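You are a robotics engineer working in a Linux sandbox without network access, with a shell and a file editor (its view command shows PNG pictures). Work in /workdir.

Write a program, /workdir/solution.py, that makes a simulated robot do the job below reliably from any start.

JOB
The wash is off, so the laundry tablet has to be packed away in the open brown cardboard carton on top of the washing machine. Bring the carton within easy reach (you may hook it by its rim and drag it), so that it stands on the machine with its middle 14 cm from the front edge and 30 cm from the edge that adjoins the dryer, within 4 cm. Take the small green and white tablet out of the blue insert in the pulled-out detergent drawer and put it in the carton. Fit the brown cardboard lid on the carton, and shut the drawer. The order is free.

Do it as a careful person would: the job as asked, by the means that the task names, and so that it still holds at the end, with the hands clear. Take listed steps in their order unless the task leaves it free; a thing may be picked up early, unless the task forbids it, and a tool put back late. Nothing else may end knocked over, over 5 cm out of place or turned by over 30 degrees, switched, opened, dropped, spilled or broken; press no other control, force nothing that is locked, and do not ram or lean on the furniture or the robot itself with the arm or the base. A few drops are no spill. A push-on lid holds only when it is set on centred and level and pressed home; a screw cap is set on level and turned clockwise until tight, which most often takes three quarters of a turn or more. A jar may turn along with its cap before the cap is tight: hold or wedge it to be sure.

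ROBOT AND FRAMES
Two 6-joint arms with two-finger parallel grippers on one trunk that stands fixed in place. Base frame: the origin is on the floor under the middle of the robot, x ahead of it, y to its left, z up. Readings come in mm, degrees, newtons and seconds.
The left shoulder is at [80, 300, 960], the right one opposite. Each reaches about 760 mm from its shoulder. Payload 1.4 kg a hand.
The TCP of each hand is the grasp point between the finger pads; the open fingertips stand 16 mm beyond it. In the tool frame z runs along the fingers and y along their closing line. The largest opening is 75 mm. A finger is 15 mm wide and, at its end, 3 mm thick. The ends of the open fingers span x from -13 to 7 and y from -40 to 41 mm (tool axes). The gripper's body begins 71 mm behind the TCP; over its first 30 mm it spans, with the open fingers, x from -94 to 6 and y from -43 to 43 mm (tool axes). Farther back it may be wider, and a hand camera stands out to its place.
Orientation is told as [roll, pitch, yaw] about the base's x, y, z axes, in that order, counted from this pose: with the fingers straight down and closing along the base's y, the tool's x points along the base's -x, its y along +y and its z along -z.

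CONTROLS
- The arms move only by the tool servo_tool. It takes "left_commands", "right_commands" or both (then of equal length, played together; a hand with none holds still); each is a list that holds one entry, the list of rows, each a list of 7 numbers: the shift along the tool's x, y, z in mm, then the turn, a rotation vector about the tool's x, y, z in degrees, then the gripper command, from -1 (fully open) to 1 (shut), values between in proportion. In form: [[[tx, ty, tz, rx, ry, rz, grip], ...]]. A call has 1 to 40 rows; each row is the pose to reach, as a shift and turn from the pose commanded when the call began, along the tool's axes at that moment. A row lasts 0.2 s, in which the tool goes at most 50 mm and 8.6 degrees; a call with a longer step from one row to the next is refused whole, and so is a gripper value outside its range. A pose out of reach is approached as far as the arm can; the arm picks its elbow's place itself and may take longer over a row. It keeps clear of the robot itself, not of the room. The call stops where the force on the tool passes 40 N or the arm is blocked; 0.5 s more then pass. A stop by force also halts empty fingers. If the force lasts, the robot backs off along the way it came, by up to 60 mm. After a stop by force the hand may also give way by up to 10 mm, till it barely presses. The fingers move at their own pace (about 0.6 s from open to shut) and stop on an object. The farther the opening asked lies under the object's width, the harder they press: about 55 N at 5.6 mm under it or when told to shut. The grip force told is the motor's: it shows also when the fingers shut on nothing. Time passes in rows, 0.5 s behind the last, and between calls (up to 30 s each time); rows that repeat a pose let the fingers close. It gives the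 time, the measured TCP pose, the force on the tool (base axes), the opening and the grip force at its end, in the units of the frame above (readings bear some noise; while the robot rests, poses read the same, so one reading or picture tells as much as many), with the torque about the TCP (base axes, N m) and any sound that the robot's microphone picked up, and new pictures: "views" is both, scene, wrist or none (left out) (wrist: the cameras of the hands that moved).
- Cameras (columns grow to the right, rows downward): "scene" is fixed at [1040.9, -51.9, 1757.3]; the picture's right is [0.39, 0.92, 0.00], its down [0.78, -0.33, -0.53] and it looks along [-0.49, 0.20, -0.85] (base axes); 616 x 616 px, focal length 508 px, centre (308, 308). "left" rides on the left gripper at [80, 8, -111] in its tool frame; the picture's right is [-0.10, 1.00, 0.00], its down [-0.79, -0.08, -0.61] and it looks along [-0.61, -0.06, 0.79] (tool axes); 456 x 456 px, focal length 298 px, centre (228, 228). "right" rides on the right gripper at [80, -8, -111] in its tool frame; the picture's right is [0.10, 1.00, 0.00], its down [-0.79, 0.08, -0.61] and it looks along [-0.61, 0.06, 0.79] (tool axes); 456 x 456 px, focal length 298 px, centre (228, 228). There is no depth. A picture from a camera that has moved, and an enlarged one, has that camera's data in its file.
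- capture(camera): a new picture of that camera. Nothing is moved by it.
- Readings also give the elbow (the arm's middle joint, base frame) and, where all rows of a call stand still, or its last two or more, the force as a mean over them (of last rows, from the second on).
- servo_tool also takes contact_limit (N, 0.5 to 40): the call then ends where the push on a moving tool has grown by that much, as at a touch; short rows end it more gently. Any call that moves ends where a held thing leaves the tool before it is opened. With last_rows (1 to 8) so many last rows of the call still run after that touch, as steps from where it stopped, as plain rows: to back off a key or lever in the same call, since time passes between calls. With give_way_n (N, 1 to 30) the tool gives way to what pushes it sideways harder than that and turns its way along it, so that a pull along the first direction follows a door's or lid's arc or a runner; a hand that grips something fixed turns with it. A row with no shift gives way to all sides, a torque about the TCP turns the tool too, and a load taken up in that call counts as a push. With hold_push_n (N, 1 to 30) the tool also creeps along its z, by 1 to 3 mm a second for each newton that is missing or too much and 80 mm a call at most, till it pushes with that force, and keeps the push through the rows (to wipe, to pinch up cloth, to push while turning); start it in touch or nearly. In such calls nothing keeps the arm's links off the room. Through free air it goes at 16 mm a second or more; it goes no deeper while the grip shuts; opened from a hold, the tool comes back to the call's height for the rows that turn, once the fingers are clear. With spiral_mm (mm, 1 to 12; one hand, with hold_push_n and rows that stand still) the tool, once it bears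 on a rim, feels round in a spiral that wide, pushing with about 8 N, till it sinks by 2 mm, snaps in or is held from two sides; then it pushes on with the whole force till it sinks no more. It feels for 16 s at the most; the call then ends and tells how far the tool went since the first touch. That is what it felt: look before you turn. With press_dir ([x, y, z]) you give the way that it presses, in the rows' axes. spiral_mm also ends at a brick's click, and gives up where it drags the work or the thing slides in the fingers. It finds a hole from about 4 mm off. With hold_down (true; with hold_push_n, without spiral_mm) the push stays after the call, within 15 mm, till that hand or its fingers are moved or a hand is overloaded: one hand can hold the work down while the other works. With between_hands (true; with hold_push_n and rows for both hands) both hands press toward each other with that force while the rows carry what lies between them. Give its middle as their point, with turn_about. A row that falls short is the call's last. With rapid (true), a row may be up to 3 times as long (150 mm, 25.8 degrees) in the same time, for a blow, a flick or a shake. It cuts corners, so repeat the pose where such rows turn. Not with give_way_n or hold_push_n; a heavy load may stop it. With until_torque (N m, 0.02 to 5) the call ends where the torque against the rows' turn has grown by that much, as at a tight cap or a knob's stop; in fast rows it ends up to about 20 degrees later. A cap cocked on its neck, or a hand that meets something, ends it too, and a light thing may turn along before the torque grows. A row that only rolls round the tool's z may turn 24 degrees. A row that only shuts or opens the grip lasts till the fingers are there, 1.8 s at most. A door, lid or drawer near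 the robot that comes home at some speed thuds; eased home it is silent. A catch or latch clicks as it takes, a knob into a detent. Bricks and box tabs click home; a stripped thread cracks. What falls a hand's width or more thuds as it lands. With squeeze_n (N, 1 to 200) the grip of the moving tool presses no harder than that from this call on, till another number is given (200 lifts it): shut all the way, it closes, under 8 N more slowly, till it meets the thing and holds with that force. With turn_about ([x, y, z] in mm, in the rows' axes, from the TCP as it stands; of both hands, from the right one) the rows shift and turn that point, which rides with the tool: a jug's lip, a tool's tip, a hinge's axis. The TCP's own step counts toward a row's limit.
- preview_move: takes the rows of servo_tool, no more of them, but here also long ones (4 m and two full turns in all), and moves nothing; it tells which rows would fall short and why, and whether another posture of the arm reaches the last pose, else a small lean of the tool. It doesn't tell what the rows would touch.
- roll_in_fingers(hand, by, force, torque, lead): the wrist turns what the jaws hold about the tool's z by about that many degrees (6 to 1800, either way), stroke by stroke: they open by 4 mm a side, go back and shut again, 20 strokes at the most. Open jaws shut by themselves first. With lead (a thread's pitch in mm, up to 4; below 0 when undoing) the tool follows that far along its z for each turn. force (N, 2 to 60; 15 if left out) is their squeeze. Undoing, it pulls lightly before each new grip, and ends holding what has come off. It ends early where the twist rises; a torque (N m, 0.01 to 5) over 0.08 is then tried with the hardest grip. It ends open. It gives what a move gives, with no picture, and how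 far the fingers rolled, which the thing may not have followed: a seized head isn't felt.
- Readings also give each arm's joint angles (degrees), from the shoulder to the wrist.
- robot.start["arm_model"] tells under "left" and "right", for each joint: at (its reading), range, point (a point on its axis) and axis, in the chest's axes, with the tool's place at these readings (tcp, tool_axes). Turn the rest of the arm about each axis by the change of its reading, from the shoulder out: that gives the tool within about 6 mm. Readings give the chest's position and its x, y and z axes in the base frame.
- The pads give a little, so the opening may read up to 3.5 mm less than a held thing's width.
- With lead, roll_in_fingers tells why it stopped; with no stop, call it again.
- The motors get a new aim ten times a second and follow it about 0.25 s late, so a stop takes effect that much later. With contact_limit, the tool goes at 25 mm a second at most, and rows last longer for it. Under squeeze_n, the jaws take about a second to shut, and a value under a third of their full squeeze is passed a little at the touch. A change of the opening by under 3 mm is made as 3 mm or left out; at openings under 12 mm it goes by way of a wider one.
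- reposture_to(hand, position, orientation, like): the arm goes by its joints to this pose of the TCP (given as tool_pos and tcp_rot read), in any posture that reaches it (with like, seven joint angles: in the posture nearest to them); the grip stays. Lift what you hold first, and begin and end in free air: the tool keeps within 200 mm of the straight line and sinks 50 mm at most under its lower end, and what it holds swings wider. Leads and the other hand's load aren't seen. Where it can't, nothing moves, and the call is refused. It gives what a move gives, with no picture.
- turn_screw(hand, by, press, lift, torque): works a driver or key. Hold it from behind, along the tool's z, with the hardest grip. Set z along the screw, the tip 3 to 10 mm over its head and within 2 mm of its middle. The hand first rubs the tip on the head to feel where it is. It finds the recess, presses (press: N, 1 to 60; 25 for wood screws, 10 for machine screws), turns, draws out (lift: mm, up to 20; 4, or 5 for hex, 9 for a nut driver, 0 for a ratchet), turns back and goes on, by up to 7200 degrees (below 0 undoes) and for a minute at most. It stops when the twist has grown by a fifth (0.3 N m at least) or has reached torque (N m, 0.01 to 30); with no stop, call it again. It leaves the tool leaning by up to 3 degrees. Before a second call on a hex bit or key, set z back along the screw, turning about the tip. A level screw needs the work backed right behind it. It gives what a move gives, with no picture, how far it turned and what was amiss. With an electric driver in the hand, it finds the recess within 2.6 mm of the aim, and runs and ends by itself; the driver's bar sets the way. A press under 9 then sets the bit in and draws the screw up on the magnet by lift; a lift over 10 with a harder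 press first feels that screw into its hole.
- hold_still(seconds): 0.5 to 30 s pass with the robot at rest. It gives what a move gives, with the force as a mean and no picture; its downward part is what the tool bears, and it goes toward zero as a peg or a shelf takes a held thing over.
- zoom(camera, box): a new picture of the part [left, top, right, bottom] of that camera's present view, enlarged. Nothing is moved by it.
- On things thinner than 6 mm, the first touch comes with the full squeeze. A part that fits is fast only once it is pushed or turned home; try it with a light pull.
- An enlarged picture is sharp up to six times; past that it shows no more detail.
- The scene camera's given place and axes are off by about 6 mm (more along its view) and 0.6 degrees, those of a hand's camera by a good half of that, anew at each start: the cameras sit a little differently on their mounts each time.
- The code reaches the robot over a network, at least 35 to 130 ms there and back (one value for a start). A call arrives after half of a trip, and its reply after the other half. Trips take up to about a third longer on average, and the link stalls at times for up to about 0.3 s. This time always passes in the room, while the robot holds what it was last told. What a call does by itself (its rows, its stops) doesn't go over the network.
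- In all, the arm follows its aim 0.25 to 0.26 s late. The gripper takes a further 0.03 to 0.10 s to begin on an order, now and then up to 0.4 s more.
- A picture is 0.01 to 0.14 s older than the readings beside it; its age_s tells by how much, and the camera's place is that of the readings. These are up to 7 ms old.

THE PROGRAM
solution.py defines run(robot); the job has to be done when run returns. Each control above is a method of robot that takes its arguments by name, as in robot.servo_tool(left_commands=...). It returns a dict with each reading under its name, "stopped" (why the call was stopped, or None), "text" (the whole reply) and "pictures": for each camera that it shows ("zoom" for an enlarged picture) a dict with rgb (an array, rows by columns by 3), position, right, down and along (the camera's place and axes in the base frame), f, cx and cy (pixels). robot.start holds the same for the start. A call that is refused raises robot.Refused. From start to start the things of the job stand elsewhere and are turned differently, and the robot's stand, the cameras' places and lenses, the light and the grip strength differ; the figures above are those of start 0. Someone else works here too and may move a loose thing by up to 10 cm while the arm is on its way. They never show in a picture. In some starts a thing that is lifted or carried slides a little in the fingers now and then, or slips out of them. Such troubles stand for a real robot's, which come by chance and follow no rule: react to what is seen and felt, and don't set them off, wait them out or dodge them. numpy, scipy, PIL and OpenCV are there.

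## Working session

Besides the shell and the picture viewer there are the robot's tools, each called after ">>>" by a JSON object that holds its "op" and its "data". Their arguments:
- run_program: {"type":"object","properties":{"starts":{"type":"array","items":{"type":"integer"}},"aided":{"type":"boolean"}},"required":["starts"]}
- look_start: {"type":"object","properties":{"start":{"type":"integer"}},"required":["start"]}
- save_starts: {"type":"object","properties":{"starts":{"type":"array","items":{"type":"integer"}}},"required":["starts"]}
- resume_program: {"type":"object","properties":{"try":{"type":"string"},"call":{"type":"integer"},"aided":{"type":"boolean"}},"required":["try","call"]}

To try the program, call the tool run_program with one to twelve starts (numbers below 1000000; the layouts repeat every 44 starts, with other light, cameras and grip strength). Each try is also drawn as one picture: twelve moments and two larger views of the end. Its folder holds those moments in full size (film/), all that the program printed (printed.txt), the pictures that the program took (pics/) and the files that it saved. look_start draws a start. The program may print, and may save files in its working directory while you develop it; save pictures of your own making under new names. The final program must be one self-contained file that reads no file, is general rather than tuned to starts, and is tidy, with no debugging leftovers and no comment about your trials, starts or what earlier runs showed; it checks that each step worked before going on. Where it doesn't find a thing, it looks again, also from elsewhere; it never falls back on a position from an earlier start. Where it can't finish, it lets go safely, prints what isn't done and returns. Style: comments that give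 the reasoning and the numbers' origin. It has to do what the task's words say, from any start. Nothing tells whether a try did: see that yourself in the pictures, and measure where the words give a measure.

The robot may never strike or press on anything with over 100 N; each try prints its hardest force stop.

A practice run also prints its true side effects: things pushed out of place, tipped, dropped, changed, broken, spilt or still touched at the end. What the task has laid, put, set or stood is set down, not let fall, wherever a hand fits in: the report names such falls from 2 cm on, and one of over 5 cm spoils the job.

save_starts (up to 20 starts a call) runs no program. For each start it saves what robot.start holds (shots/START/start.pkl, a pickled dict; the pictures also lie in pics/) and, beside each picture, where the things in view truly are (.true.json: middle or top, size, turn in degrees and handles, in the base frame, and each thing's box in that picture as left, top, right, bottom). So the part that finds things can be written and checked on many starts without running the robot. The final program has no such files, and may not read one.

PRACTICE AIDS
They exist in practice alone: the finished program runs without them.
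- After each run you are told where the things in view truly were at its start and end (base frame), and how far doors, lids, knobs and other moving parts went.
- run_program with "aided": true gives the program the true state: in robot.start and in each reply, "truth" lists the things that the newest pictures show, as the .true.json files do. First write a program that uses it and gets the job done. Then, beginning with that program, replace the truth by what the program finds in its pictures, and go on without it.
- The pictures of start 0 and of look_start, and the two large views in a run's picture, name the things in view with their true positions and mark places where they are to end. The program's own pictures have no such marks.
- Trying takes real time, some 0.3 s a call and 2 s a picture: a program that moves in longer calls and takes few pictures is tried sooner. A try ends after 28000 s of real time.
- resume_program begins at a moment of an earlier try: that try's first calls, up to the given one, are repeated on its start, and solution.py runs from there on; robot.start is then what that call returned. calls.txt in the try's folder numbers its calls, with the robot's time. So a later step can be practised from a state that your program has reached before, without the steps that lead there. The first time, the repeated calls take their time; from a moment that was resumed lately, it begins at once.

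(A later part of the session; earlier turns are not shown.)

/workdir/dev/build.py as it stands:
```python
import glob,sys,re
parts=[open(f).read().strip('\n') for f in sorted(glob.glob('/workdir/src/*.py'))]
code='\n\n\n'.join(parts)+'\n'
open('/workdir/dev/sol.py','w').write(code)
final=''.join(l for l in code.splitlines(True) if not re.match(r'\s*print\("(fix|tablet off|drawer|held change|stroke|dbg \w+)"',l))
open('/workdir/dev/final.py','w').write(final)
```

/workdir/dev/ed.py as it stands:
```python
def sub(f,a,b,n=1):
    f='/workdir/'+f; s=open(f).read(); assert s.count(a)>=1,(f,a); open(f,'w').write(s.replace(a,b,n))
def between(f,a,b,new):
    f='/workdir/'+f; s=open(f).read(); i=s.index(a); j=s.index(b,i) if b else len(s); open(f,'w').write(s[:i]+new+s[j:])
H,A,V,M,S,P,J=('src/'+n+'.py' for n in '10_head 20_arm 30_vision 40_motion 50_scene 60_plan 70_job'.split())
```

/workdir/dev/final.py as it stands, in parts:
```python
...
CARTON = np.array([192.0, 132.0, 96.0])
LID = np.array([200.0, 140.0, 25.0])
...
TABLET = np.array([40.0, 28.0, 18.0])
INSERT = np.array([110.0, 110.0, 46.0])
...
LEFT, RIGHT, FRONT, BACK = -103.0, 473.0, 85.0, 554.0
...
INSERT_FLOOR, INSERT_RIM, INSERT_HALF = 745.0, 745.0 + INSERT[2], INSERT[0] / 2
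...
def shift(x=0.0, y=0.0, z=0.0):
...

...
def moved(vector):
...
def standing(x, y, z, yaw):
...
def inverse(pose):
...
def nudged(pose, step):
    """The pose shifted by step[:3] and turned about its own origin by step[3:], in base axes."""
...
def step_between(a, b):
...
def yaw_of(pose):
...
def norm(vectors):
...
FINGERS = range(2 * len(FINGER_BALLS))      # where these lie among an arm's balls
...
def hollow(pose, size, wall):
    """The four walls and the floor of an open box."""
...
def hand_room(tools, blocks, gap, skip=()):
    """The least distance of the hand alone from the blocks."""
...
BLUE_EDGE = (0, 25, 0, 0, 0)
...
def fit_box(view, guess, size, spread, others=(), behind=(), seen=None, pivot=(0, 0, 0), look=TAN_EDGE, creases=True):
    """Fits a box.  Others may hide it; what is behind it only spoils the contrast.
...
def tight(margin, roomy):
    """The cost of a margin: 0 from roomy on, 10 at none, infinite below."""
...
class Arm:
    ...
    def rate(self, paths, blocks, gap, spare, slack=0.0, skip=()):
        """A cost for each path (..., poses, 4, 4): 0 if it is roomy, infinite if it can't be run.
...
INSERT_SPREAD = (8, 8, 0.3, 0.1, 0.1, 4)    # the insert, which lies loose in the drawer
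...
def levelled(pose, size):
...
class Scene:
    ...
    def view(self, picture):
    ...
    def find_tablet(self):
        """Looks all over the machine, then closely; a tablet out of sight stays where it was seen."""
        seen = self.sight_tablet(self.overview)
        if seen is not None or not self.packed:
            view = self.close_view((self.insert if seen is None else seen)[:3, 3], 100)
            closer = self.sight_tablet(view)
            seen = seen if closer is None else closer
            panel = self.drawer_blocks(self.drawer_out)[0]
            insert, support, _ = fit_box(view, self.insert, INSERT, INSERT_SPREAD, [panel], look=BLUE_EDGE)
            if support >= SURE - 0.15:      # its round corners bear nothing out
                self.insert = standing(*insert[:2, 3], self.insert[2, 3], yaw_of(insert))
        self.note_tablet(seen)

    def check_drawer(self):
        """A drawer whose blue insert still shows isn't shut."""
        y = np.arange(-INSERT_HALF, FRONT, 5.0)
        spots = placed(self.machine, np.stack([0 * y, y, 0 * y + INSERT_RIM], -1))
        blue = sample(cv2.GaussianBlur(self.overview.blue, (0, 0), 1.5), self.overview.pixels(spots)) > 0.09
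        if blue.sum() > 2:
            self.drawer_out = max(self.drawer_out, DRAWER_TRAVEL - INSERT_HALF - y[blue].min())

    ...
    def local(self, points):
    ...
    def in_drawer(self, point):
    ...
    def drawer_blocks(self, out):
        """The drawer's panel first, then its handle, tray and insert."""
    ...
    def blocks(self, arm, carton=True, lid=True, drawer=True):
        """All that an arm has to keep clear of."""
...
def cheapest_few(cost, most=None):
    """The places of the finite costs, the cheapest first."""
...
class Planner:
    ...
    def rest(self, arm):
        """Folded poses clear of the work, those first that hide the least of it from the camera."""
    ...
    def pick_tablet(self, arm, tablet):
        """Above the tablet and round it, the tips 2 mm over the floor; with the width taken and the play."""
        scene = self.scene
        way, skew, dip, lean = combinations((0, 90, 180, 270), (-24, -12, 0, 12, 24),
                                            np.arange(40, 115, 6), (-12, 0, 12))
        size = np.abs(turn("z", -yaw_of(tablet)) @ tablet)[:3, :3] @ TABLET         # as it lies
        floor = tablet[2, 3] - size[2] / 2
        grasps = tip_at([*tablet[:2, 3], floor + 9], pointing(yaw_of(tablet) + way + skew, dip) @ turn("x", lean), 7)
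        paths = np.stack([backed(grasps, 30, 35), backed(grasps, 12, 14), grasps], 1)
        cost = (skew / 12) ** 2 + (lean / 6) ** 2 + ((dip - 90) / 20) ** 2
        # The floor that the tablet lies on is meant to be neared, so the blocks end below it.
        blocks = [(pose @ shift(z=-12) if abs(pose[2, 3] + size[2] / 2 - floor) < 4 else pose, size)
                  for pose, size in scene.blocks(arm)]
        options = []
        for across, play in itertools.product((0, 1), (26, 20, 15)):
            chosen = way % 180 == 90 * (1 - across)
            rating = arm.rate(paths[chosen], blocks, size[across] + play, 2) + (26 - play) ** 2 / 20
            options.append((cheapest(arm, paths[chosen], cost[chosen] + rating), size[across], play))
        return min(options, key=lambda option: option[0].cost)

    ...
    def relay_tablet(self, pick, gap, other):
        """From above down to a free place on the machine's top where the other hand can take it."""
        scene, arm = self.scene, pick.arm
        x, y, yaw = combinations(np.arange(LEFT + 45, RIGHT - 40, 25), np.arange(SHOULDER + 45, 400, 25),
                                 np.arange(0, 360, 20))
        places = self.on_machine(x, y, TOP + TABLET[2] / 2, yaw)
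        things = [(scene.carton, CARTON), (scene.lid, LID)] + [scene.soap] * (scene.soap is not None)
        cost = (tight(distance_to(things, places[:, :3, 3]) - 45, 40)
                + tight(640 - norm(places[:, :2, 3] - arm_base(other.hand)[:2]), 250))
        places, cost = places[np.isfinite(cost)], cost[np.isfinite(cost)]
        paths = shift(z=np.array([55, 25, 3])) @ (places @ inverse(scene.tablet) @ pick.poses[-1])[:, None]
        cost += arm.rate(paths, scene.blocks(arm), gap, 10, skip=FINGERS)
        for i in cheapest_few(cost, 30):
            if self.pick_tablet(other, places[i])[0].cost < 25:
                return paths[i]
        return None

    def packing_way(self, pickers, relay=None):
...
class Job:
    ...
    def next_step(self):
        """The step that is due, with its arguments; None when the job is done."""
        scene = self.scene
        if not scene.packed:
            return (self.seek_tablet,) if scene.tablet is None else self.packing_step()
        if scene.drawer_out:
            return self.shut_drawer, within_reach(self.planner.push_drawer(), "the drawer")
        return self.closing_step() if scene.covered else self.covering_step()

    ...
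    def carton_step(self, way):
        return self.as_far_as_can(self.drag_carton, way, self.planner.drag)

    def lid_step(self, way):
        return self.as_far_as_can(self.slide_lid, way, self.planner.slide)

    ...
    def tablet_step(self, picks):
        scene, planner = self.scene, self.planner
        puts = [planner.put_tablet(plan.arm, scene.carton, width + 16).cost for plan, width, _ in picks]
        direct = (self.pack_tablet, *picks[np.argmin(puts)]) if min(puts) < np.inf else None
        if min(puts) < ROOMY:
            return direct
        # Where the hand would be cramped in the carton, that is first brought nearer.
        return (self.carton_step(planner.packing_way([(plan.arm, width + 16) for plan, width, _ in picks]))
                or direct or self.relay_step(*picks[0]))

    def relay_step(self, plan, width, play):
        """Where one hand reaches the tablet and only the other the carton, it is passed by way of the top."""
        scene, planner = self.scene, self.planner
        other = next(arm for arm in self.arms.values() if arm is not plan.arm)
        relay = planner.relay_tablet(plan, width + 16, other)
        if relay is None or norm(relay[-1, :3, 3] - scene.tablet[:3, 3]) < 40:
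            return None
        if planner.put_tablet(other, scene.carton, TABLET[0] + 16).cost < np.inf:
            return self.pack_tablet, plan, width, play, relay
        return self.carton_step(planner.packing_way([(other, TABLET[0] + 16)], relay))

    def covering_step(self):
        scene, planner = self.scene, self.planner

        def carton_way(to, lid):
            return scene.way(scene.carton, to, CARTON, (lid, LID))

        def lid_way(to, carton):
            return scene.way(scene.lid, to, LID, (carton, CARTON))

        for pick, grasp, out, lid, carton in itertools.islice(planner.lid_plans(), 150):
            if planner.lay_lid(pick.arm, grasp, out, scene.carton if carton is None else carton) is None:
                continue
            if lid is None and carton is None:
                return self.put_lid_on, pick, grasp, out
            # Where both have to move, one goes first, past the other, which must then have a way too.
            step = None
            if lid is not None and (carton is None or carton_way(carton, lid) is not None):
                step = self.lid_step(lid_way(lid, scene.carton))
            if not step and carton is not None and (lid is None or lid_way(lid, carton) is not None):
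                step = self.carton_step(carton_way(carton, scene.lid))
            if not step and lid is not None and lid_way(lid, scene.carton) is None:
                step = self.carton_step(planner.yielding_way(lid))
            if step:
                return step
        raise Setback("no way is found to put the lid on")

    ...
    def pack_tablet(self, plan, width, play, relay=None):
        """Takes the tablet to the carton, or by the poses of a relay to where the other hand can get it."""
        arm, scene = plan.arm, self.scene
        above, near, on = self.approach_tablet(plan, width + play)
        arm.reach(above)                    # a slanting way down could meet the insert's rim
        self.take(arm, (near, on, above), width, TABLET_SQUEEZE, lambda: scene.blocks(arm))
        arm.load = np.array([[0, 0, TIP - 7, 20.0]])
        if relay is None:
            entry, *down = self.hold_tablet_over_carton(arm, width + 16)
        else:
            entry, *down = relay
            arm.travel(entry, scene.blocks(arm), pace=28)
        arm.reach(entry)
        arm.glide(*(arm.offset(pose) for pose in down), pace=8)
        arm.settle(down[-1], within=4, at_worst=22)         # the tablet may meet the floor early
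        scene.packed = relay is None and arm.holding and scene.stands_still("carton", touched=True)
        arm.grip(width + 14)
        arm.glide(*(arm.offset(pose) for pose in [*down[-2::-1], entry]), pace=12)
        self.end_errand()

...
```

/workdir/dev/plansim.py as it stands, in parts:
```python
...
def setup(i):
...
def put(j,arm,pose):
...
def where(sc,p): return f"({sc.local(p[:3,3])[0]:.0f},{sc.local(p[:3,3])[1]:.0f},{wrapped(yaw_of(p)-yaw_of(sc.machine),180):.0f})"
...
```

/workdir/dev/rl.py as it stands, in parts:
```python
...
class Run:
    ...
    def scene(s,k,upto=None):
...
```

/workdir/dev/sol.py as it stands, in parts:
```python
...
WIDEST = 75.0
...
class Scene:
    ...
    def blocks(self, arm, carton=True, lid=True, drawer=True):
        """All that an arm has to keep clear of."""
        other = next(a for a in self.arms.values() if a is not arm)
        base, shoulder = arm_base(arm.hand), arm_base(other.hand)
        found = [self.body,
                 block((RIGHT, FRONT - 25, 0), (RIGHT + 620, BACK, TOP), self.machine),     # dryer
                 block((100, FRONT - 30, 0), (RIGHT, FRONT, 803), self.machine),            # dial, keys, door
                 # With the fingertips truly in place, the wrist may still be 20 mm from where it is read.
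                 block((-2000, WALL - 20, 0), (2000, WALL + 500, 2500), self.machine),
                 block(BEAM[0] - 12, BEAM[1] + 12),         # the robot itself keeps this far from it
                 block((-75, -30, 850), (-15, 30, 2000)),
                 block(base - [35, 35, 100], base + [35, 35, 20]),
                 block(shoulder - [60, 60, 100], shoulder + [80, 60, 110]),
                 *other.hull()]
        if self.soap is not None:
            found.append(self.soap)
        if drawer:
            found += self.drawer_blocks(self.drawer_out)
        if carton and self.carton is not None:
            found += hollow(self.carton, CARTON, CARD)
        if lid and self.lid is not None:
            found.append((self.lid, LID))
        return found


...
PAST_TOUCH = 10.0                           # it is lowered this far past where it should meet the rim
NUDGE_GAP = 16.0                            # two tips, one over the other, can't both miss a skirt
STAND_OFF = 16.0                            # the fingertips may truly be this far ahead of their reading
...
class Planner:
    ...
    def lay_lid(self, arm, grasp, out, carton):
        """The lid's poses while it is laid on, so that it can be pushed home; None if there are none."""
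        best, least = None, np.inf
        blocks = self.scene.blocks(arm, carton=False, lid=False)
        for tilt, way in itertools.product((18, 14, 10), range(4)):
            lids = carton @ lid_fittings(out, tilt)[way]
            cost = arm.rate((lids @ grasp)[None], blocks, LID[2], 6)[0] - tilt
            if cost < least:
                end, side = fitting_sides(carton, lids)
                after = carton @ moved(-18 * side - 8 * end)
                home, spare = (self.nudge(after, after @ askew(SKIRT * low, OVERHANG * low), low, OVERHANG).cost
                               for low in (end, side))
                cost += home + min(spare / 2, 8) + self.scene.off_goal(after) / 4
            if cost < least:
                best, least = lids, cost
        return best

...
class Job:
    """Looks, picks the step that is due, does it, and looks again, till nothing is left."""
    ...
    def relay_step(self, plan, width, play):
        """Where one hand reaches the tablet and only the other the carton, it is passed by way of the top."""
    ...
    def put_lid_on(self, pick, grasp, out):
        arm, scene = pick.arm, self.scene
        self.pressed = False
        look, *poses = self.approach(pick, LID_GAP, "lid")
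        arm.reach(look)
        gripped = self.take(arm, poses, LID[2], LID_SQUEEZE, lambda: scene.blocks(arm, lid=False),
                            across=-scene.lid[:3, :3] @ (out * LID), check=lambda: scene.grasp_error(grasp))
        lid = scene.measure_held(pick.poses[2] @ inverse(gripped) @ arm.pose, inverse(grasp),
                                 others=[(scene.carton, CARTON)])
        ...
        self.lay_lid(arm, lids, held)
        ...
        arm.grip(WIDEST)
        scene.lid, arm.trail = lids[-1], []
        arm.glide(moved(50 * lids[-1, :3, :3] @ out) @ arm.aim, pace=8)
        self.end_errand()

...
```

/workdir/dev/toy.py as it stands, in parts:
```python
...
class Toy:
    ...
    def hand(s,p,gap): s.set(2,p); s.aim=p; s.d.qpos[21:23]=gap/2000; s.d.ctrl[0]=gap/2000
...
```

```bash
cd /workdir/dev; cat > e1.py <<'E'
from ed import *
sub(S,'''            panel = self.drawer_blocks(self.drawer_out)[0]
            insert, support, _ = fit_box(view, self.insert, INSERT, INSERT_SPREAD, [panel], look=BLUE_EDGE)
''','''            insert, support, _ = fit_box(view, self.insert, INSERT, INSERT_SPREAD, self.before_insert(view),
                                         look=BLUE_EDGE)
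''')
sub(S,'''    def check_drawer(self):
''','''    def before_insert(self, view):
        """The boxes that may hide the insert; the drawer's panel and the machine do so only from their own side."""
        side = self.local(view.eye)[1]
        return ([(self.lid, LID), (self.carton, CARTON)] + [self.body] * int(side > FRONT)
                + self.drawer_blocks(self.drawer_out)[:int(side < -INSERT_HALF)])

    def check_drawer(self):
''')
sub(P,'(26, 20, 15)','(26, 20, 15, 11)')
sub(P,'''        """From above down to a free place on the machine's top where the other hand can take it."""
''','''        """From above down to where the other hand can take it: a free place on the machine's top or,
        failing that, the insert's middle, with the tablet turned to suit that hand."""
''')
sub(P,'''        places, cost = places[np.isfinite(cost)], cost[np.isfinite(cost)]
        paths = shift(z=np.array([55, 25, 3])) @ (places @ inverse(scene.tablet) @ pick.poses[-1])[:, None]
        cost += arm.rate(paths, scene.blocks(arm), gap, 10, skip=FINGERS)
        for i in cheapest_few(cost, 30):
            if self.pick_tablet(other, places[i])[0].cost < 25:
                return paths[i]
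        return None
''','''        on_top = places[np.isfinite(cost)], cost[np.isfinite(cost)]
        in_insert = standing(*scene.insert[:2, 3], INSERT_FLOOR + TABLET[2] / 2, np.arange(0, 360, 10)), 0
        for places, cost in (on_top, in_insert):
            paths = shift(z=np.array([55, 25, 3])) @ (places @ inverse(scene.tablet) @ pick.poses[-1])[:, None]
            cost += (arm.rate(paths, scene.blocks(arm), gap, 10, skip=FINGERS)
                     + tight(hand_room(paths, hollow(scene.insert, INSERT, 3)[:4], gap).min(-1) - 2, 15))
            for i in cheapest_few(cost, 30):
                if self.pick_tablet(other, places[i])[0].cost < 25:
                    return paths[i]
        return None
''')
sub(J,'''        """Where one hand reaches the tablet and only the other the carton, it is passed by way of the top."""
''','''        """Where one hand reaches the tablet and only the other the carton, it is laid ready for that one."""
''')
sub(J,'''        if relay is None or norm(relay[-1, :3, 3] - scene.tablet[:3, 3]) < 40:
            return None
''','''        if relay is None or norm(step_between(relay[-1], plan.poses[-1])) < 8:
            return None
''')
sub(J,'''            entry, *down = relay
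''','''            entry, *down = moved((on - plan.poses[-1])[:3, 3]) @ relay      # at the same slant the error is the same
''')
E
python3 e1.py; python3 build.py; grep -n "^def standing" -A3 final.py; grep -c RELAY /tmp/f[01].txt;  cat /tmp/f[01].txt | grep RELAY | cut -d' ' -f2 | sort -n | uniq -c | tr '\n' ' '
cat > e2.py <<'E'
"tablet anywhere in the insert, with errors of the machine's frame"
from plansim import *
for i in eval(sys.argv[1]):
    rng=np.random.default_rng(i); res=[]
    for n in range(14):
        j=setup(i); sc=j.scene; pl=j.planner
        for m in ('drag_carton','slide_lid','pack_tablet','shut_drawer','put_lid_on','seek_tablet'): setattr(j,m,m)
        for a in j.arms.values(): put(j,a,pl.rest(a)[0])
        sc.machine=nudged(sc.machine,rng.normal(size=6)*[3,3,0,0,0,.3]); sc.insert=nudged(sc.machine@shift(z=768),rng.normal(size=6)*[1.5,1.5,0,0,0,1])
        s=(1.5,1.5,0,0,0,2) if n<6 else (12,12,0,0,0,50)
        T=sc.tablet=nudged(standing(*sc.machine[:2,3],754,yaw_of(sc.tablet)),rng.normal(size=6)*s); w=where(sc,T); out=''
        for k in range(9):
            try: m,*a=j.next_step()
            except Setback as s: out+='!'+str(s)[:7]+w; break
            if m=='drag_carton': sc.carton=a[1][-1]; out+='d'
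            elif m=='slide_lid': sc.lid=a[1][-1]; out+='s'
            elif m=='seek_tablet': sc.tablet=T; j.freeings=9
            elif len(a)>3: T=sc.tablet=nudged(levelled(a[3][-1]@inverse(a[0].poses[-1])@T,TABLET),rng.normal(size=6)*[2,2,0,0,0,3]); T[2,3]=754 if sc.in_drawer(T[:3,3]) else 859; out+='r' if T[2,3]<800 else 'R'
            else: out+='P'; break
        else: out+='!loop'+w
        res.append(out)
    print(i,*res,flush=True)
E
export OMP_NUM_THREADS=1; (timeout 560 python3 e2.py '[14,15,0,2,18,21,13]' > /tmp/a0.txt 2>&1 & timeout 560 python3 e2.py '[5,27,29,1,9,16,4]' > /tmp/a1.txt 2>&1; wait); echo; cat /tmp/a[01].txt
```

```text
92:def standing(x, y, z, yaw):
93-    return shift(x, y, z) @ turn("z", yaw)
94-
95-
/tmp/f0.txt:0
/tmp/f1.txt:0

14 sP sP sP sP sP sP sP s!neither(16,-16,-52) s!no way (1,24,-32) sP srP sP sP sP
15 sP sP sP sP sP sP sP srP sP sP s!no way (15,20,-66) sP sP sP
0 dP dP dP dP dP dP dP dP dP dP dP dP dP dP
2 dP dP dP dP dP dP dP dP dP dP dP dP dP dP
18 dP dP dP dP dP dP dP dP dP dP dP dP dP dP
21 dP dP dP dP dP dP dP dP dP dP dP dP dP dP
13 ddP ddP ddP ddP ddP ddP ddP ddP ddP ddP ddP ddP ddP ddRP
5 sdP sdP sdP sdP sdP sdP sdrP sdP sdP sdrP sdrP sssssssss!loop(13,28,35) sdP sdP
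27 P P P P P P P P P P P P P P
29 P P P P P P P P P P P P !neither(25,-20,-88) P
1 dP dP dP dP dP dP dP dP dP dP dP dP dP dP
9 dP dP dP dP dP dP dP dP dP dP ddP dP dP dP
16 dP dP dP dP dP dP dP drP dP dP dP dP dP dP
4 dP dP dP dP dP dP dP dP dP dP dP dP dP dP
```

```bash
cd /workdir/dev; cat > e1.py <<'E'
from ed import *
sub(P,'''            for i in cheapest_few(cost, 30):
                if self.pick_tablet(other, places[i])[0].cost < 25:
                    return paths[i]
''','''            few = cheapest_few(cost, 30)
            taking = np.array([self.pick_tablet(other, places[i])[0].cost for i in few])
            if taking.min(initial=np.inf) < 25:
                return paths[few[np.argmin(cost[few] + 2 * taking)]]
''')
E
python3 e1.py; python3 build.py; cat > ../solution.py <<'E'
import sys; sys.path.insert(0,'/workdir/dev'); import wrap
def prepare(job):
    ts=job.tablet_step; n=[0]
    def tablet_step(picks):
        if n[0]==0:
            st=job.relay_step(*job.planner.pick_tablet(job.arms['left'],job.scene.tablet))
            if st and st[0].__name__=='pack_tablet': n[0]=1
            if st: return st
        return ts(picks)
    job.tablet_step=tablet_step
def run(robot): wrap.run(robot,prepare=prepare)
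E
```

```text
(no output)
```

>>> {"op": "run_program", "data": {"starts": [542,533,543], "aided": true}}

```text
start 542: the program crashed; ended at 21 s after 12 calls; force stops 0; side effects: none; picture: runs/073_start542/film.png
truly, at the start (base frame, mm): keepsake box middle [615.0, -346.0, 898.0], turned -158.0 degrees; washing machine top top [686.0, -318.0, 850.0], turned 135.0 degrees; laundry tablet middle [593.0, 38.0, 754.0], turned 135.0 degrees; keepsake box lid middle [741.0, -141.0, 862.0], turned 161.0 degrees; washing machine detergent drawer middle [575.0, 56.0, 763.0], slid to 170.0 (shut 0.0, open 170.0); laundry soap bar middle [400.0, -343.0, 864.0], turned 135.0 degrees; washing machine power key middle [350.0, -325.0, 775.0], slid to -0.0 (shut 0.0, open 2.0); washing machine start key middle [389.0, -286.0, 775.0], slid to -0.0 (shut 0.0, open 2.0); detergent insert middle [593.0, 38.0, 766.0], turned -135.0 degrees
truly, at the end (base frame, mm): keepsake box middle [615.0, -346.0, 898.0], turned -158.0 degrees; washing machine top top [686.0, -318.0, 850.0], turned 135.0 degrees; laundry tablet middle [593.0, 38.0, 754.0], turned 135.0 degrees; keepsake box lid middle [741.0, -141.0, 862.0], turned 161.0 degrees; washing machine detergent drawer middle [575.0, 56.0, 763.0], slid to 170.0 (shut 0.0, open 170.0); laundry soap bar middle [400.0, -343.0, 864.0], turned 135.0 degrees
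truly, parts that move: washing machine detergent drawer slides from 0 (shut) to 170 (open) mm: 170 at the start, 170 to 170 on the way, 170 at the end; washing machine power key slides from 0 (shut) to 2 (open) mm: -0 at the start, -0 to -0 on the way, -0 at the end; washing machine start key slides from 0 (shut) to 2 (open) mm: -0 at the start, -0 to -0 on the way, -0 at the end

Traceback (most recent call last):
  File "solution.py", line 11, in run
    def run(robot): wrap.run(robot,prepare=prepare)
                    ~~~~~~~~^^^^^^^^^^^^^^^^^^^^^^^
  File "/workdir/dev/wrap.py", line 67, in run
    try: job.work()
         ~~~~~~~~^^
  File "/workdir/dev/sol.py", line 2438, in work
    if setbacks == MOST_SETBACKS or not self.advance():
                                        ~~~~~~~~~~~~^^
  File "/workdir/dev/sol.py", line 2428, in advance
    step = self.next_step()
  File "/workdir/dev/wrap.py", line 45, in next_step
    states[key(job.link.readings)]=pickle.dumps(({k:getattr(sc,k) for k in SC},{k:v for k,v in job.__dict__.items() if k not in('link','arms','scene','planner','next_step','get_bearings')},{h:(a.aim,a.gap) for h,a in job.arms.items()}))
                                   ~~~~~~~~~~~~^^^^^^^^^^^^^^^^^^^^^^^^^^^^^^^^^^^^^^^^^^^^^^^^^^^^^^^^^^^^^^^^^^^^^^^^^^^^^^^^^^^^^^^^^^^^^^^^^^^^^^^^^^^^^^^^^^^^^^^^^^^^^^^^^^^^^^^^^^^^^^^^^^^^^^^^^^^^^^^^^^^^^^^^^^^^^^^^^^^^^^^^^^^^^
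AttributeError: Can't get local object 'prepare.<locals>.tablet_step'

start 533: the program crashed; ended at 13 s after 12 calls; force stops 0; side effects: none; picture: runs/073_start533/film.png
truly, at the start (base frame, mm): keepsake box middle [740.0, -496.0, 898.0], turned -141.0 degrees; washing machine top top [686.0, -318.0, 850.0], turned 135.0 degrees; laundry tablet middle [593.0, 38.0, 754.0], turned 135.0 degrees; keepsake box lid middle [874.0, -246.0, 862.0], turned 175.0 degrees; washing machine detergent drawer middle [575.0, 56.0, 763.0], slid to 170.0 (shut 0.0, open 170.0); tumble dryer programme dial middle [170.0, -464.0, 779.0], turned to 0.0 degrees (shut 0.0, open 210.0); laundry soap bar middle [493.0, -436.0, 864.0], turned 135.0 degrees; tumble dryer start key middle [-35.0, -682.0, 775.0], slid to -0.0 (shut 0.0, open 2.0); washing machine power key middle [350.0, -325.0, 775.0], slid to -0.0 (shut 0.0, open 2.0); detergent insert middle [593.0, 38.0, 766.0], turned -135.0 degrees; washing machine start key middle [389.0, -286.0, 775.0], slid to -0.0 (shut 0.0, open 2.0); tumble dryer cord middle [569.0, -769.0, 781.0]; tumble dryer door middle [74.0, -550.0, 510.0], turned to 0.0 degrees (shut 0.0, open 125.0); tumble dryer plug middle [583.0, -781.0, 1080.0], turned -135.0 degrees; washing machine cord middle [648.0, -703.0, 777.0]
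truly, at the end (base frame, mm): keepsake box middle [740.0, -496.0, 898.0], turned -141.0 degrees; washing machine top top [686.0, -318.0, 850.0], turned 135.0 degrees; laundry tablet middle [593.0, 38.0, 754.0], turned 135.0 degrees; keepsake box lid middle [874.0, -246.0, 862.0], turned 175.0 degrees; washing machine detergent drawer middle [575.0, 56.0, 763.0], slid to 170.0 (shut 0.0, open 170.0); laundry soap bar middle [493.0, -436.0, 864.0], turned 135.0 degrees
truly, parts that move: washing machine detergent drawer slides from 0 (shut) to 170 (open) mm: 170 at the start, 170 to 170 on the way, 170 at the end; tumble dryer programme dial turns from 0 (shut) to 210 (open) degrees: 0 at the start, 0 to 0 on the way, 0 at the end; tumble dryer start key slides from 0 (shut) to 2 (open) mm: -0 at the start, -0 to -0 on the way, -0 at the end; washing machine power key slides from 0 (shut) to 2 (open) mm: -0 at the start, -0 to -0 on the way, -0 at the end; washing machine start key slides from 0 (shut) to 2 (open) mm: -0 at the start, -0 to -0 on the way, -0 at the end; tumble dryer door turns from 0 (shut) to 125 (open) degrees: 0 at the start, 0 to 0 on the way, 0 at the end

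Traceback (most recent call last):
  File "solution.py", line 11, in run
    def run(robot): wrap.run(robot,prepare=prepare)
                    ~~~~~~~~^^^^^^^^^^^^^^^^^^^^^^^
  File "/workdir/dev/wrap.py", line 67, in run
    try: job.work()
         ~~~~~~~~^^
  File "/workdir/dev/sol.py", line 2438, in work
    if setbacks == MOST_SETBACKS or not self.advance():
                                        ~~~~~~~~~~~~^^
  File "/workdir/dev/sol.py", line 2428, in advance
    step = self.next_step()
  File "/workdir/dev/wrap.py", line 45, in next_step
    states[key(job.link.readings)]=pickle.dumps(({k:getattr(sc,k) for k in SC},{k:v for k,v in job.__dict__.items() if k not in('link','arms','scene','planner','next_step','get_bearings')},{h:(a.aim,a.gap) for h,a in job.arms.items()}))
                                   ~~~~~~~~~~~~^^^^^^^^^^^^^^^^^^^^^^^^^^^^^^^^^^^^^^^^^^^^^^^^^^^^^^^^^^^^^^^^^^^^^^^^^^^^^^^^^^^^^^^^^^^^^^^^^^^^^^^^^^^^^^^^^^^^^^^^^^^^^^^^^^^^^^^^^^^^^^^^^^^^^^^^^^^^^^^^^^^^^^^^^^^^^^^^^^^^^^^^^^^^^
AttributeError: Can't get local object 'prepare.<locals>.tablet_step'

start 543: the program crashed; ended at 17 s after 12 calls; force stops 0; side effects: none; picture: runs/073_start543/film.png
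truly, at the start (base frame, mm): keepsake box middle [588.0, -461.0, 898.0], turned 132.0 degrees; washing machine top top [686.0, -318.0, 850.0], turned 135.0 degrees; laundry tablet middle [593.0, 38.0, 754.0], turned 135.0 degrees; keepsake box lid middle [718.0, -112.0, 862.0], turned 103.0 degrees; washing machine detergent drawer middle [575.0, 56.0, 763.0], slid to 170.0 (shut 0.0, open 170.0); laundry soap bar middle [403.0, -346.0, 864.0], turned 135.0 degrees; detergent insert middle [593.0, 38.0, 766.0], turned -135.0 degrees; tumble dryer cord middle [569.0, -769.0, 781.0]; tumble dryer plug middle [583.0, -781.0, 1080.0], turned -135.0 degrees; washing machine cord middle [648.0, -703.0, 777.0]
truly, at the end (base frame, mm): keepsake box middle [588.0, -461.0, 898.0], turned 132.0 degrees; washing machine top top [686.0, -318.0, 850.0], turned 135.0 degrees; laundry tablet middle [593.0, 38.0, 754.0], turned 135.0 degrees; keepsake box lid middle [718.0, -112.0, 862.0], turned 103.0 degrees; washing machine detergent drawer middle [575.0, 56.0, 763.0], slid to 170.0 (shut 0.0, open 170.0); laundry soap bar middle [403.0, -346.0, 864.0], turned 135.0 degrees
truly, parts that move: washing machine detergent drawer slides from 0 (shut) to 170 (open) mm: 170 at the start, 170 to 170 on the way, 170 at the end

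Traceback (most recent call last):
  File "solution.py", line 11, in run
    def run(robot): wrap.run(robot,prepare=prepare)
                    ~~~~~~~~^^^^^^^^^^^^^^^^^^^^^^^
  File "/workdir/dev/wrap.py", line 67, in run
    try: job.work()
         ~~~~~~~~^^
  File "/workdir/dev/sol.py", line 2438, in work
    if setbacks == MOST_SETBACKS or not self.advance():
                                        ~~~~~~~~~~~~^^
  File "/workdir/dev/sol.py", line 2428, in advance
    step = self.next_step()
  File "/workdir/dev/wrap.py", line 45, in next_step
    states[key(job.link.readings)]=pickle.dumps(({k:getattr(sc,k) for k in SC},{k:v for k,v in job.__dict__.items() if k not in('link','arms','scene','planner','next_step','get_bearings')},{h:(a.aim,a.gap) for h,a in job.arms.items()}))
                                   ~~~~~~~~~~~~^^^^^^^^^^^^^^^^^^^^^^^^^^^^^^^^^^^^^^^^^^^^^^^^^^^^^^^^^^^^^^^^^^^^^^^^^^^^^^^^^^^^^^^^^^^^^^^^^^^^^^^^^^^^^^^^^^^^^^^^^^^^^^^^^^^^^^^^^^^^^^^^^^^^^^^^^^^^^^^^^^^^^^^^^^^^^^^^^^^^^^^^^^^^^
AttributeError: Can't get local object 'prepare.<locals>.tablet_step'
```

```bash
cd /workdir; cp dev/final.py solution.py; for s in 542 533 543; do grep "pack_tablet\|tablet off\|fix insert" runs/073_start$s/notes.txt | sed 's/.*lid\[[^]]*\]//' | cut -c1-120; grep -o "^[0-9]* [a-z_.]*\|tablet (\[.*\], [^)]*)" runs/073_start$s/trace.txt | grep -B1 "^tablet" | grep -v "^--" | paste - - | cut -c1-110 | sed -n '4,11p'; done
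```

```text
(no output)
```

```bash
cd /workdir/dev; cat > force_relay.py <<'E'
import sys; sys.path.insert(0,'/workdir/dev'); import wrap
ts=wrap.Job.tablet_step; n=[0]
def tablet_step(job,picks):
    if n[0]==0:
        st=job.relay_step(*job.planner.pick_tablet(job.arms['left'],job.scene.tablet))
        if st and st[0].__name__=='pack_tablet': n[0]=1
        if st: return st
    return ts(job,picks)
wrap.Job.tablet_step=tablet_step
def run(robot): wrap.run(robot)
E
cp force_relay.py ../solution.py
```

```text
(no output)
```

>>> {"op": "run_program", "data": {"starts": [542,533,543], "aided": true}}

```text
start 542: the program ran to its end; ended at 263 s after 191 calls; force stops 0; side effects: none; picture: runs/074_start542/film.png
truly, at the start (base frame, mm): keepsake box middle [615.0, -346.0, 898.0], turned -158.0 degrees; washing machine top top [686.0, -318.0, 850.0], turned 135.0 degrees; laundry tablet middle [593.0, 38.0, 754.0], turned 135.0 degrees; keepsake box lid middle [741.0, -141.0, 862.0], turned 161.0 degrees; washing machine detergent drawer middle [575.0, 56.0, 763.0], slid to 170.0 (shut 0.0, open 170.0); laundry soap bar middle [400.0, -343.0, 864.0], turned 135.0 degrees; washing machine power key middle [350.0, -325.0, 775.0], slid to -0.0 (shut 0.0, open 2.0); washing machine start key middle [389.0, -286.0, 775.0], slid to -0.0 (shut 0.0, open 2.0); detergent insert middle [593.0, 38.0, 766.0], turned -135.0 degrees
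truly, at the end (base frame, mm): keepsake box middle [630.0, -270.0, 898.0], turned -172.0 degrees; keepsake box lid middle [629.0, -271.0, 936.0], turned -172.0 degrees; washing machine detergent drawer middle [695.0, -64.0, 763.0], slid to 0.0 (shut 0.0, open 170.0); laundry soap bar middle [400.0, -343.0, 864.0], turned 135.0 degrees
truly, parts that move: washing machine detergent drawer slides from 0 (shut) to 170 (open) mm: 170 at the start, -0 to 170 on the way, 0 at the end; washing machine power key slides from 0 (shut) to 2 (open) mm: -0 at the start, -0 to -0 on the way, -0 at the end; washing machine start key slides from 0 (shut) to 2 (open) mm: -0 at the start, -0 to -0 on the way, -0 at the end; washing machine door turns from 0 (shut) to 125 (open) degrees: 0 at the start, 0 to 0 on the way, 0 at the end
slide12 pack36 shut68 drag88 put110 nudge160 press175 end191 <Done.>

start 533: the program ran to its end; ended at 274 s after 207 calls; force stops 1, the hardest at 40 N; side effects: soap was pushed out of place; picture: runs/074_start533/film.png
truly, at the start (base frame, mm): keepsake box middle [740.0, -496.0, 898.0], turned -141.0 degrees; washing machine top top [686.0, -318.0, 850.0], turned 135.0 degrees; laundry tablet middle [593.0, 38.0, 754.0], turned 135.0 degrees; keepsake box lid middle [874.0, -246.0, 862.0], turned 175.0 degrees; washing machine detergent drawer middle [575.0, 56.0, 763.0], slid to 170.0 (shut 0.0, open 170.0); tumble dryer programme dial middle [170.0, -464.0, 779.0], turned to 0.0 degrees (shut 0.0, open 210.0); laundry soap bar middle [493.0, -436.0, 864.0], turned 135.0 degrees; tumble dryer start key middle [-35.0, -682.0, 775.0], slid to -0.0 (shut 0.0, open 2.0); washing machine power key middle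 [350.0, -325.0, 775.0], slid to -0.0 (shut 0.0, open 2.0); detergent insert middle [593.0, 38.0, 766.0], turned -135.0 degrees; washing machine start key middle [389.0, -286.0, 775.0], slid to -0.0 (shut 0.0, open 2.0); tumble dryer cord middle [569.0, -769.0, 781.0]; tumble dryer door middle [74.0, -550.0, 510.0], turned to 0.0 degrees (shut 0.0, open 125.0); tumble dryer plug middle [583.0, -781.0, 1080.0], turned -135.0 degrees; washing machine cord middle [648.0, -703.0, 777.0]
truly, at the end (base frame, mm): keepsake box middle [635.0, -274.0, 898.0], turned -141.0 degrees; keepsake box lid middle [635.0, -274.0, 936.0], turned -141.0 degrees; washing machine detergent drawer middle [695.0, -64.0, 763.0], slid to 0.0 (shut 0.0, open 170.0); laundry soap bar middle [458.0, -495.0, 864.0], turned 130.0 degrees
truly, parts that move: washing machine detergent drawer slides from 0 (shut) to 170 (open) mm: 170 at the start, -0 to 170 on the way, 0 at the end; tumble dryer programme dial turns from 0 (shut) to 210 (open) degrees: 0 at the start, 0 to 0 on the way, 0 at the end; tumble dryer start key slides from 0 (shut) to 2 (open) mm: -0 at the start, -0 to -0 on the way, -0 at the end; washing machine power key slides from 0 (shut) to 2 (open) mm: -0 at the start, -0 to -0 on the way, -0 at the end; washing machine start key slides from 0 (shut) to 2 (open) mm: -0 at the start, -0 to -0 on the way, -0 at the end; tumble dryer door turns from 0 (shut) to 125 (open) degrees: 0 at the start, 0 to 0 on the way, 0 at the end; washing machine programme dial turns from 0 (shut) to 300 (open) degrees: 0 at the start, 0 to 0 on the way, 0 at the end; washing machine drum turns from 0 (shut) to 360 (open) degrees: 0 at the start, 0 to 0 on the way, 0 at the end
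slide12 drag34 pack55 shut86 slide110 put135 nudge175 press191 end207 <Done.>

start 543: the program ran to its end; ended at 344 s after 267 calls; force stops 1, the hardest at 40 N; side effects: none; picture: runs/074_start543/film.png
truly, at the start (base frame, mm): keepsake box middle [588.0, -461.0, 898.0], turned 132.0 degrees; washing machine top top [686.0, -318.0, 850.0], turned 135.0 degrees; laundry tablet middle [593.0, 38.0, 754.0], turned 135.0 degrees; keepsake box lid middle [718.0, -112.0, 862.0], turned 103.0 degrees; washing machine detergent drawer middle [575.0, 56.0, 763.0], slid to 170.0 (shut 0.0, open 170.0); laundry soap bar middle [403.0, -346.0, 864.0], turned 135.0 degrees; detergent insert middle [593.0, 38.0, 766.0], turned -135.0 degrees; tumble dryer cord middle [569.0, -769.0, 781.0]; tumble dryer plug middle [583.0, -781.0, 1080.0], turned -135.0 degrees; washing machine cord middle [648.0, -703.0, 777.0]
truly, at the end (base frame, mm): keepsake box middle [631.0, -270.0, 898.0], turned 175.0 degrees; washing machine top top [686.0, -318.0, 850.0], turned 135.0 degrees; keepsake box lid middle [632.0, -271.0, 936.0], turned -5.0 degrees; washing machine detergent drawer middle [695.0, -64.0, 763.0], slid to 0.0 (shut 0.0, open 170.0); laundry soap bar middle [403.0, -346.0, 864.0], turned 135.0 degrees
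truly, parts that move: washing machine detergent drawer slides from 0 (shut) to 170 (open) mm: 170 at the start, -0 to 170 on the way, 0 at the end; washing machine door turns from 0 (shut) to 125 (open) degrees: 0 at the start, 0 to 0 on the way, 0 at the end; washing machine drum turns from 0 (shut) to 360 (open) degrees: 0 at the start, 0 to 0 on the way, 0 at the end; washing machine programme dial turns from 0 (shut) to 300 (open) degrees: 0 at the start, 0 to 0 on the way, 0 at the end
slide12 pack34 pack58 shut97 slide122 drag147 put177 nudge235 press252 end267 <Done.>
```

```bash
cd /workdir; cp dev/final.py solution.py; for s in 542 533 543; do grep "pack_tablet\|tablet off\|fix insert" runs/074_start$s/notes.txt | sed 's/.*lid\[[^]]*\]//' | cut -c1-120; grep -o "^[0-9]* [a-z_.]*\|tablet (\[[^]]*\], [^)]*)" runs/074_start$s/trace.txt | grep -B1 "^tablet" | grep -v "^--" | paste - - | cut -c1-110 | sed -n '5,11p'; done
```

```text
 tablet[-0.3, -0.3, 0.0, 1.0] -> pack_tablet right c20 dip46 0s
fix insert 0.83 [1. 9. 2.]
tablet off None False
50 pack_tablet.take.settle.glide.play	tablet ([568.0, 24.0, 803.0], 135.0, 2)
51 pack_tablet.hold_tablet_over_carton.travel.play	tablet ([586.0, -306.0, 975.0], 14.0, 30)
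53 pack_tablet.hold_tablet_over_carton.settle.glide.play	tablet ([587.0, -308.0, 982.0], 14.0, 30)
54 pack_tablet.hold_tablet_over_carton.settle.glide.play	tablet ([588.0, -308.0, 988.0], 14.0, 31)
55 pack_tablet.hold_tablet_over_carton.hand_view	tablet ([589.0, -308.0, 988.0], 14.0, 31)
56 pack_tablet.reach.glide.play	tablet ([590.0, -308.0, 990.0], 14.0, 31)
57 pack_tablet.reach.settle.glide.play	tablet ([591.0, -308.0, 992.0], 14.0, 31)
 tablet[-1.1, -0.9, 0.0, 1.0] -> pack_tablet right c20 dip46 0s
fix insert 0.77 [ 8.  6. -1.]
tablet off None False
70 pack_tablet.take.glide.play	tablet ([573.0, 23.0, 788.0], 135.0, 3)
71 pack_tablet.take.settle.glide.play	tablet ([576.0, 23.0, 800.0], 135.0, 2)
72 pack_tablet.hold_tablet_over_carton.travel.play	tablet ([654.0, -244.0, 975.0], 31.0, 32)
74 pack_tablet.hold_tablet_over_carton.settle.glide.play	tablet ([652.0, -246.0, 981.0], 30.0, 33)
76 pack_tablet.reach.glide.play	tablet ([653.0, -246.0, 982.0], 30.0, 33)
77 pack_tablet.glide.play	tablet ([655.0, -248.0, 884.0], 25.0, 32)
78 pack_tablet.settle.glide.play	tablet ([654.0, -246.0, 874.0], 25.0, 32)
 tablet[-0.4, 7.9, 0.0, -1.0] -> pack_tablet left c10 dip58 0s
fix insert 0.57 [  7. -24.   9.]
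tablet off None False
 tablet[4.5, 13.8, 0.0, 28.0] -> pack_tablet right c27 dip52 0s
fix insert 0.82 [-0. -1.  2.]
tablet off None False
49 pack_tablet.travel.play	tablet ([585.0, 27.0, 806.0], 132.0, 1)
50 pack_tablet.reach.glide.play	tablet ([583.0, 27.0, 804.0], 132.0, 2)
51 pack_tablet.glide.play	tablet ([587.0, 26.0, 755.0], 132.0, 1)
52 pack_tablet.grip.play	tablet ([587.0, 26.0, 754.0], 132.0, 0)
73 pack_tablet.take.reach.settle.glide.play	tablet ([588.0, 27.0, 754.0], 131.0, 0)
75 pack_tablet.take.reach.settle.glide.play	tablet ([589.0, 28.0, 754.0], 131.0, 0)
76 pack_tablet.take.grip.play	tablet ([586.0, 29.0, 754.0], 135.0, 0)
```

```bash
cd /workdir/runs/074_start533; grep -n "soap" trace.txt | sed 's/ F\[.*gap/ gap/' | cut -c1-250; grep "^\[" notes.txt | sed 's/carton\[.*->/->/' | cut -c1-120; grep -n "def sight_soap" -A24 ../../src/50_scene.py; grep -n "def travel" -A24 ../../src/40_motion.py; sed -n 194,200p ../../src/40_motion.py
```

```text
202:171 put_lid_on.grip.play r x1 t222.4 [543.6, -358.4, 943.5] [94.2, -2.4, -52.2] gap 74.4 0.0  ['stops so far: 1, the hardest at 40 N'] lid ([608.0, -295.0, 945.0], -140.0, 8) soap ([495.0, -437.0, 864.0], 135.0, 0)
203:172 put_lid_on.glide.play r x7 t224.4 [516.3, -392.0, 944.2] [95.3, -3.8, -54.4] gap 74.4 0.2  ['stops so far: 1, the hardest at 40 N'] soap ([468.0, -469.0, 864.0], 132.0, 0)
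204:173 stand_back.travel.play r x32 t231.4 [267.0, -376.4, 1234.0] [0.2, -60.8, -20.7] gap 75.0 0.1  ['stops so far: 1, the hardest at 40 N'] soap ([458.0, -495.0, 864.0], 130.0, 0)
[12] C(275,483,-6) L(2,400,-50) -> slide_lid right c30 dip31 to (-40,190,-50) 0s
[34] C(275,483,-6) L(-35,190,-70) -> drag_carton right c6 dip27 to (190,229,-6) 0s
[55] C(195,229,-6) L(-35,190,-70) -> pack_tablet right c20 dip46 0s
[86] C(195,229,-6) L(-35,190,-70) -> shut_drawer left c2 dip10 0s
[110] C(195,229,-6) L(-35,190,-70) -> slide_lid right c47 dip40 to (-3,151,-70) 2s
[135] C(195,229,-6) L(-2,150,-73) -> put_lid_on right c27 dip3 2s
[175] C(195,249,-6) L(223,244,-5) -> nudge_lid right c1 dip12 0s
[191] C(191,250,-6) L(189,249,-6) -> press_lid right c5 dip52 0s
[207] C(190,250,-6) L(190,249,-6) -> None  0s
125:    def sight_soap(self):
126-        """Notes the soap, to keep clear of it; out of sight, it stays where it was seen."""
127-        for patch in blobs(cv2.GaussianBlur(self.overview.lime, (0, 0), 1.5) > 0.09):
128-            spots = self.overview.on_level(patch, TOP + 0.7 * SOAP[2])
129-            (x, y), (length, width), yaw = cv2.minAreaRect(np.float32(spots[:, :2]))
130-            if 1200 < length * width < 12000 and self.inset(np.array([x, y, TOP])) > -100:
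131-                self.soap = standing(x, y, TOP + SOAP[2] / 2, yaw), np.array([length, width, SOAP[2]])
132-                break
133-
134-    def survey(self):
135-        """Finds the things in the whole picture and measures them in enlarged ones."""
136-        self.wide_view()
137-        self.sight_soap()
138-        # What held before is tried first, since a shut carton may pass for an open one.
139-        attempts = (self.find_covered, self.find_apart) if self.covered else (self.find_apart, self.find_covered)
140-        if not any(attempt() for attempt in attempts):
141-            raise Unseen("the carton and the lid aren't both to be seen")
142-
143-    def find_apart(self):
144-        """Measures carton and lid where each stands on the machine; tells whether they do."""
145-        rough_carton, rough_lid = self.sight_boxes()
146-        if rough_carton is None or rough_lid is None:
147-            return False
148-        carton = self.measure_standing(rough_carton, CARTON, [(rough_lid, LID)])
149-        lid = self.measure_standing(rough_lid, LID, [(rough_carton, CARTON)])
202:    def travel(self, goal, blocks, pace=36.0):
203-        """Goes to a pose through free air."""
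204-        route = self.clear_route(goal, blocks)
205-        rows = []
206-        for a, b in zip(route, route[1:]):
207-            count = 1
208-            while np.abs(b - a).max() > 0.01:
209-                leg = arm_frames(self.hand, np.linspace(a, b, count + 1))[3]
210-                steps = np.array([step_between(p, q) for p, q in zip(leg, leg[1:])])
211-                if norm(steps[:, :3]).max() < pace and norm(steps[:, 3:]).max() < pace / 4.5:
212-                    rows += [*leg[1:], leg[-1]]             # the repeated row keeps the corner
213-                    break
214-                count += 1
215-        try:
216-            self.play(rows or [goal])
217-        finally:
218-            self.trail = [self.aim]
            if room > most:
                best, most = route, room
            if most >= max(35 - tried / 5, 18):
                break
        if best is None:
            raise Setback(f"the {self.hand} arm has no clear way")
        return best
```

```bash
cd /workdir/dev; cat > e1.py <<'E'
from ed import *
sub(S,'''            found.append(self.soap)
''','''            found.append((self.soap[0], self.soap[1] + [16, 16, 30]))       # the least touch would shift it
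''')
sub(P,'''            cost = arm.rate((lids @ grasp)[None], blocks, LID[2], 6)[0] - tilt
''','''            leaving = moved(np.outer((0, 0.5, 1), WITHDRAWAL * lids[-1, :3, :3] @ out)) @ lids[-1] @ grasp
            cost = (arm.rate((lids @ grasp)[None], blocks, LID[2], 6)[0] - tilt
                    + tight(hand_room(leaving, blocks, WIDEST).min(), 15))
''')
sub(P,'''NUDGE_GAP = 16.0 ''','''WITHDRAWAL = 50.0                           # of the open fingers from the laid lid: well over their bite
NUDGE_GAP = 16.0 ''')
sub(J,'moved(50 * lids[-1, :3, :3] @ out)','moved(WITHDRAWAL * lids[-1, :3, :3] @ out)')
E
python3 e1.py; python3 build.py; python3 var.py soap; grep -h "^5 \|^14 \|^15 " /tmp/var_soap/p?.txt | sed 's/.*drawer[^|]*|//' | cut -c1-260; cd ../runs/074_start543; grep -n "^3[0-9] \|^4[0-2] " trace.txt | cut -d' ' -f1,2 | tr '\n' ' '; ls pics/*.png | sed -n 14,24p | tr '\n' ' '; ls pics/*left.png | tr '\n' ' '
```

```text
soap steps 258 median 11 6:82 21:44 27:131 29:85 34:39
 links pick/lay/drawer 6:168/15/123 20:181/23/134 21:89/26/124 23:165/13/134 25:89/27/131 27:95/21/124 35:71/23/119 36:191/28/123 38:85/26/119 40:138/21/122
 drag 11 (190,229,-38) r c2 dip51 q[32, 15, -19] | LID l c16 dip12 q[-45, -11, -88] off 14 G[ 97. -55.] LK 171 170 fit0 N1/6/0/inf
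 slide 8 (-4,151,-50) r c33 dip24 q[-16, -32, -74] | drag 11 (190,229,66) r c2 dip39 q[10, -18, 15] | LID l c3 dip3 q[-62, 46, -93] off 16 G[ 97. -20.] LK 143 128 fit0 N0/1/inf/9
 slide 11 (-10,154,60) r c25 dip31 q[0, 3, 88] | drag 11 (190,229,87) r c2 dip51 q[48, 33, -54] | LID l c3 dip3 q[-57, -44, 93] off 13 G[97. 19.] LK 175 141 fit1 N0/1/inf/inf
35:30 stand_back.travel.play 36:31 survey.wide_view 37:32 survey.<genexpr>.find_apart.measure_standing.<genexpr>.<genexpr>.measure.close_view 38:33 survey.<genexpr>.find_apart.measure_standing.<genexpr>.<genexpr>.measure.close_view 39:34 find_tablet.close_view 41:35 pack_tablet.approach_tablet.grip.play 42:36 pack_tablet.approach_tablet.travel.play 43:37 pack_tablet.approach_tablet.settle.glide.play 44:38 pack_tablet.approach_tablet.hand_view 47:39 pack_tablet.reach.glide.play 48:40 pack_tablet.take.reach.glide.play 49:41 pack_tablet.take.reach.settle.glide.play 50:42 pack_tablet.take.reach.glide.play pics/022_zoom.png pics/023_zoom.png pics/026_zoom.png pics/028_zoom.png pics/030_zoom.png pics/035_scene.png pics/036_zoom.png pics/037_zoom.png pics/038_zoom.png pics/043_left.png pics/064_scene.png pics/000_left.png pics/001_left.png pics/043_left.png pics/118_left.png pics/208_left.png pics/269_left.png 
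```

```bash
cd /workdir/dev; for n in base soap; do grep -h "^23 \|^25 " /tmp/var_$n/p?.txt | sed 's/.*drawer[^|]*|//' | cut -c1-220; done; cd ../runs/074_start543; python3 - <<'E'
import cv2,numpy as np
ims=[cv2.resize(cv2.imread(f'pics/{n}.png'),(400,400),interpolation=cv2.INTER_AREA) for n in ('013_zoom','038_zoom','043_left')]
cv2.imwrite('/workdir/dev/m.png',np.hstack(ims))
E
grep "^\[" notes.txt | head -3 | cut -c1-200
```

```text
 drag 11 (200,240,87) l c2 dip51 q[29, 7, -8] | slide 11 (-30,164,45) l c3 dip78 q[52, -4, 17] | drag 11 (170,247,-35) l c2 dip51 q[34, -9, 12] | LID r c23 dip12 q[-52, 52, 74] off 14 G[84. 68.] LK 165 19 fit6 N0/inf/1/2
 slide 11 (-67,340,14) l c1 dip78 q[49, 1, -5] | drag 11 (165,240,-36) l c2 dip45 q[25, 6, -6] | LID r c16 dip12 q[-56, 27, -96] off 11 G[85. 67.] LK 89 18 fit6 N0/inf/1/15
 drag 11 (200,240,87) l c2 dip51 q[29, 7, -8] | slide 11 (-30,164,45) l c3 dip78 q[52, -4, 17] | drag 11 (170,247,-35) l c2 dip51 q[34, -9, 12] | LID r c23 dip12 q[-52, 52, 74] off 14 G[84. 68.] LK 165 13 fit11 N0/inf/1/
 slide 11 (-67,340,14) l c1 dip78 q[49, 1, -5] | drag 11 (165,240,-36) l c2 dip45 q[25, 6, -6] | LID r c16 dip12 q[-56, 27, -96] off 11 G[85. 67.] LK 89 27 fit2 N0/inf/1/15
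[12] C(354,350,87) L(13,194,58) carton[1.6, 6.8, 0.0, -0.2] lid[2.0, 9.9, 0.5, 0.6] tablet[-0.4, 7.9, -0.0, 1.0] -> slide_lid right c26 dip31 to (-60,230,58) 0s
[34] C(356,350,87) L(-58,230,43) carton[1.1, 5.2, 0.0, 0.4] lid[1.5, 9.5, 0.5, -0.1] tablet[-0.4, 7.9, 0.0, -1.0] -> pack_tablet left c10 dip58 0s
[58] C(356,350,87) L(-58,230,43) carton[1.1, 5.2, 0.0, 0.5] lid[1.5, 9.6, 0.5, -0.1] tablet[4.5, 13.8, 0.0, 28.0] -> pack_tablet right c27 dip52 0s
```

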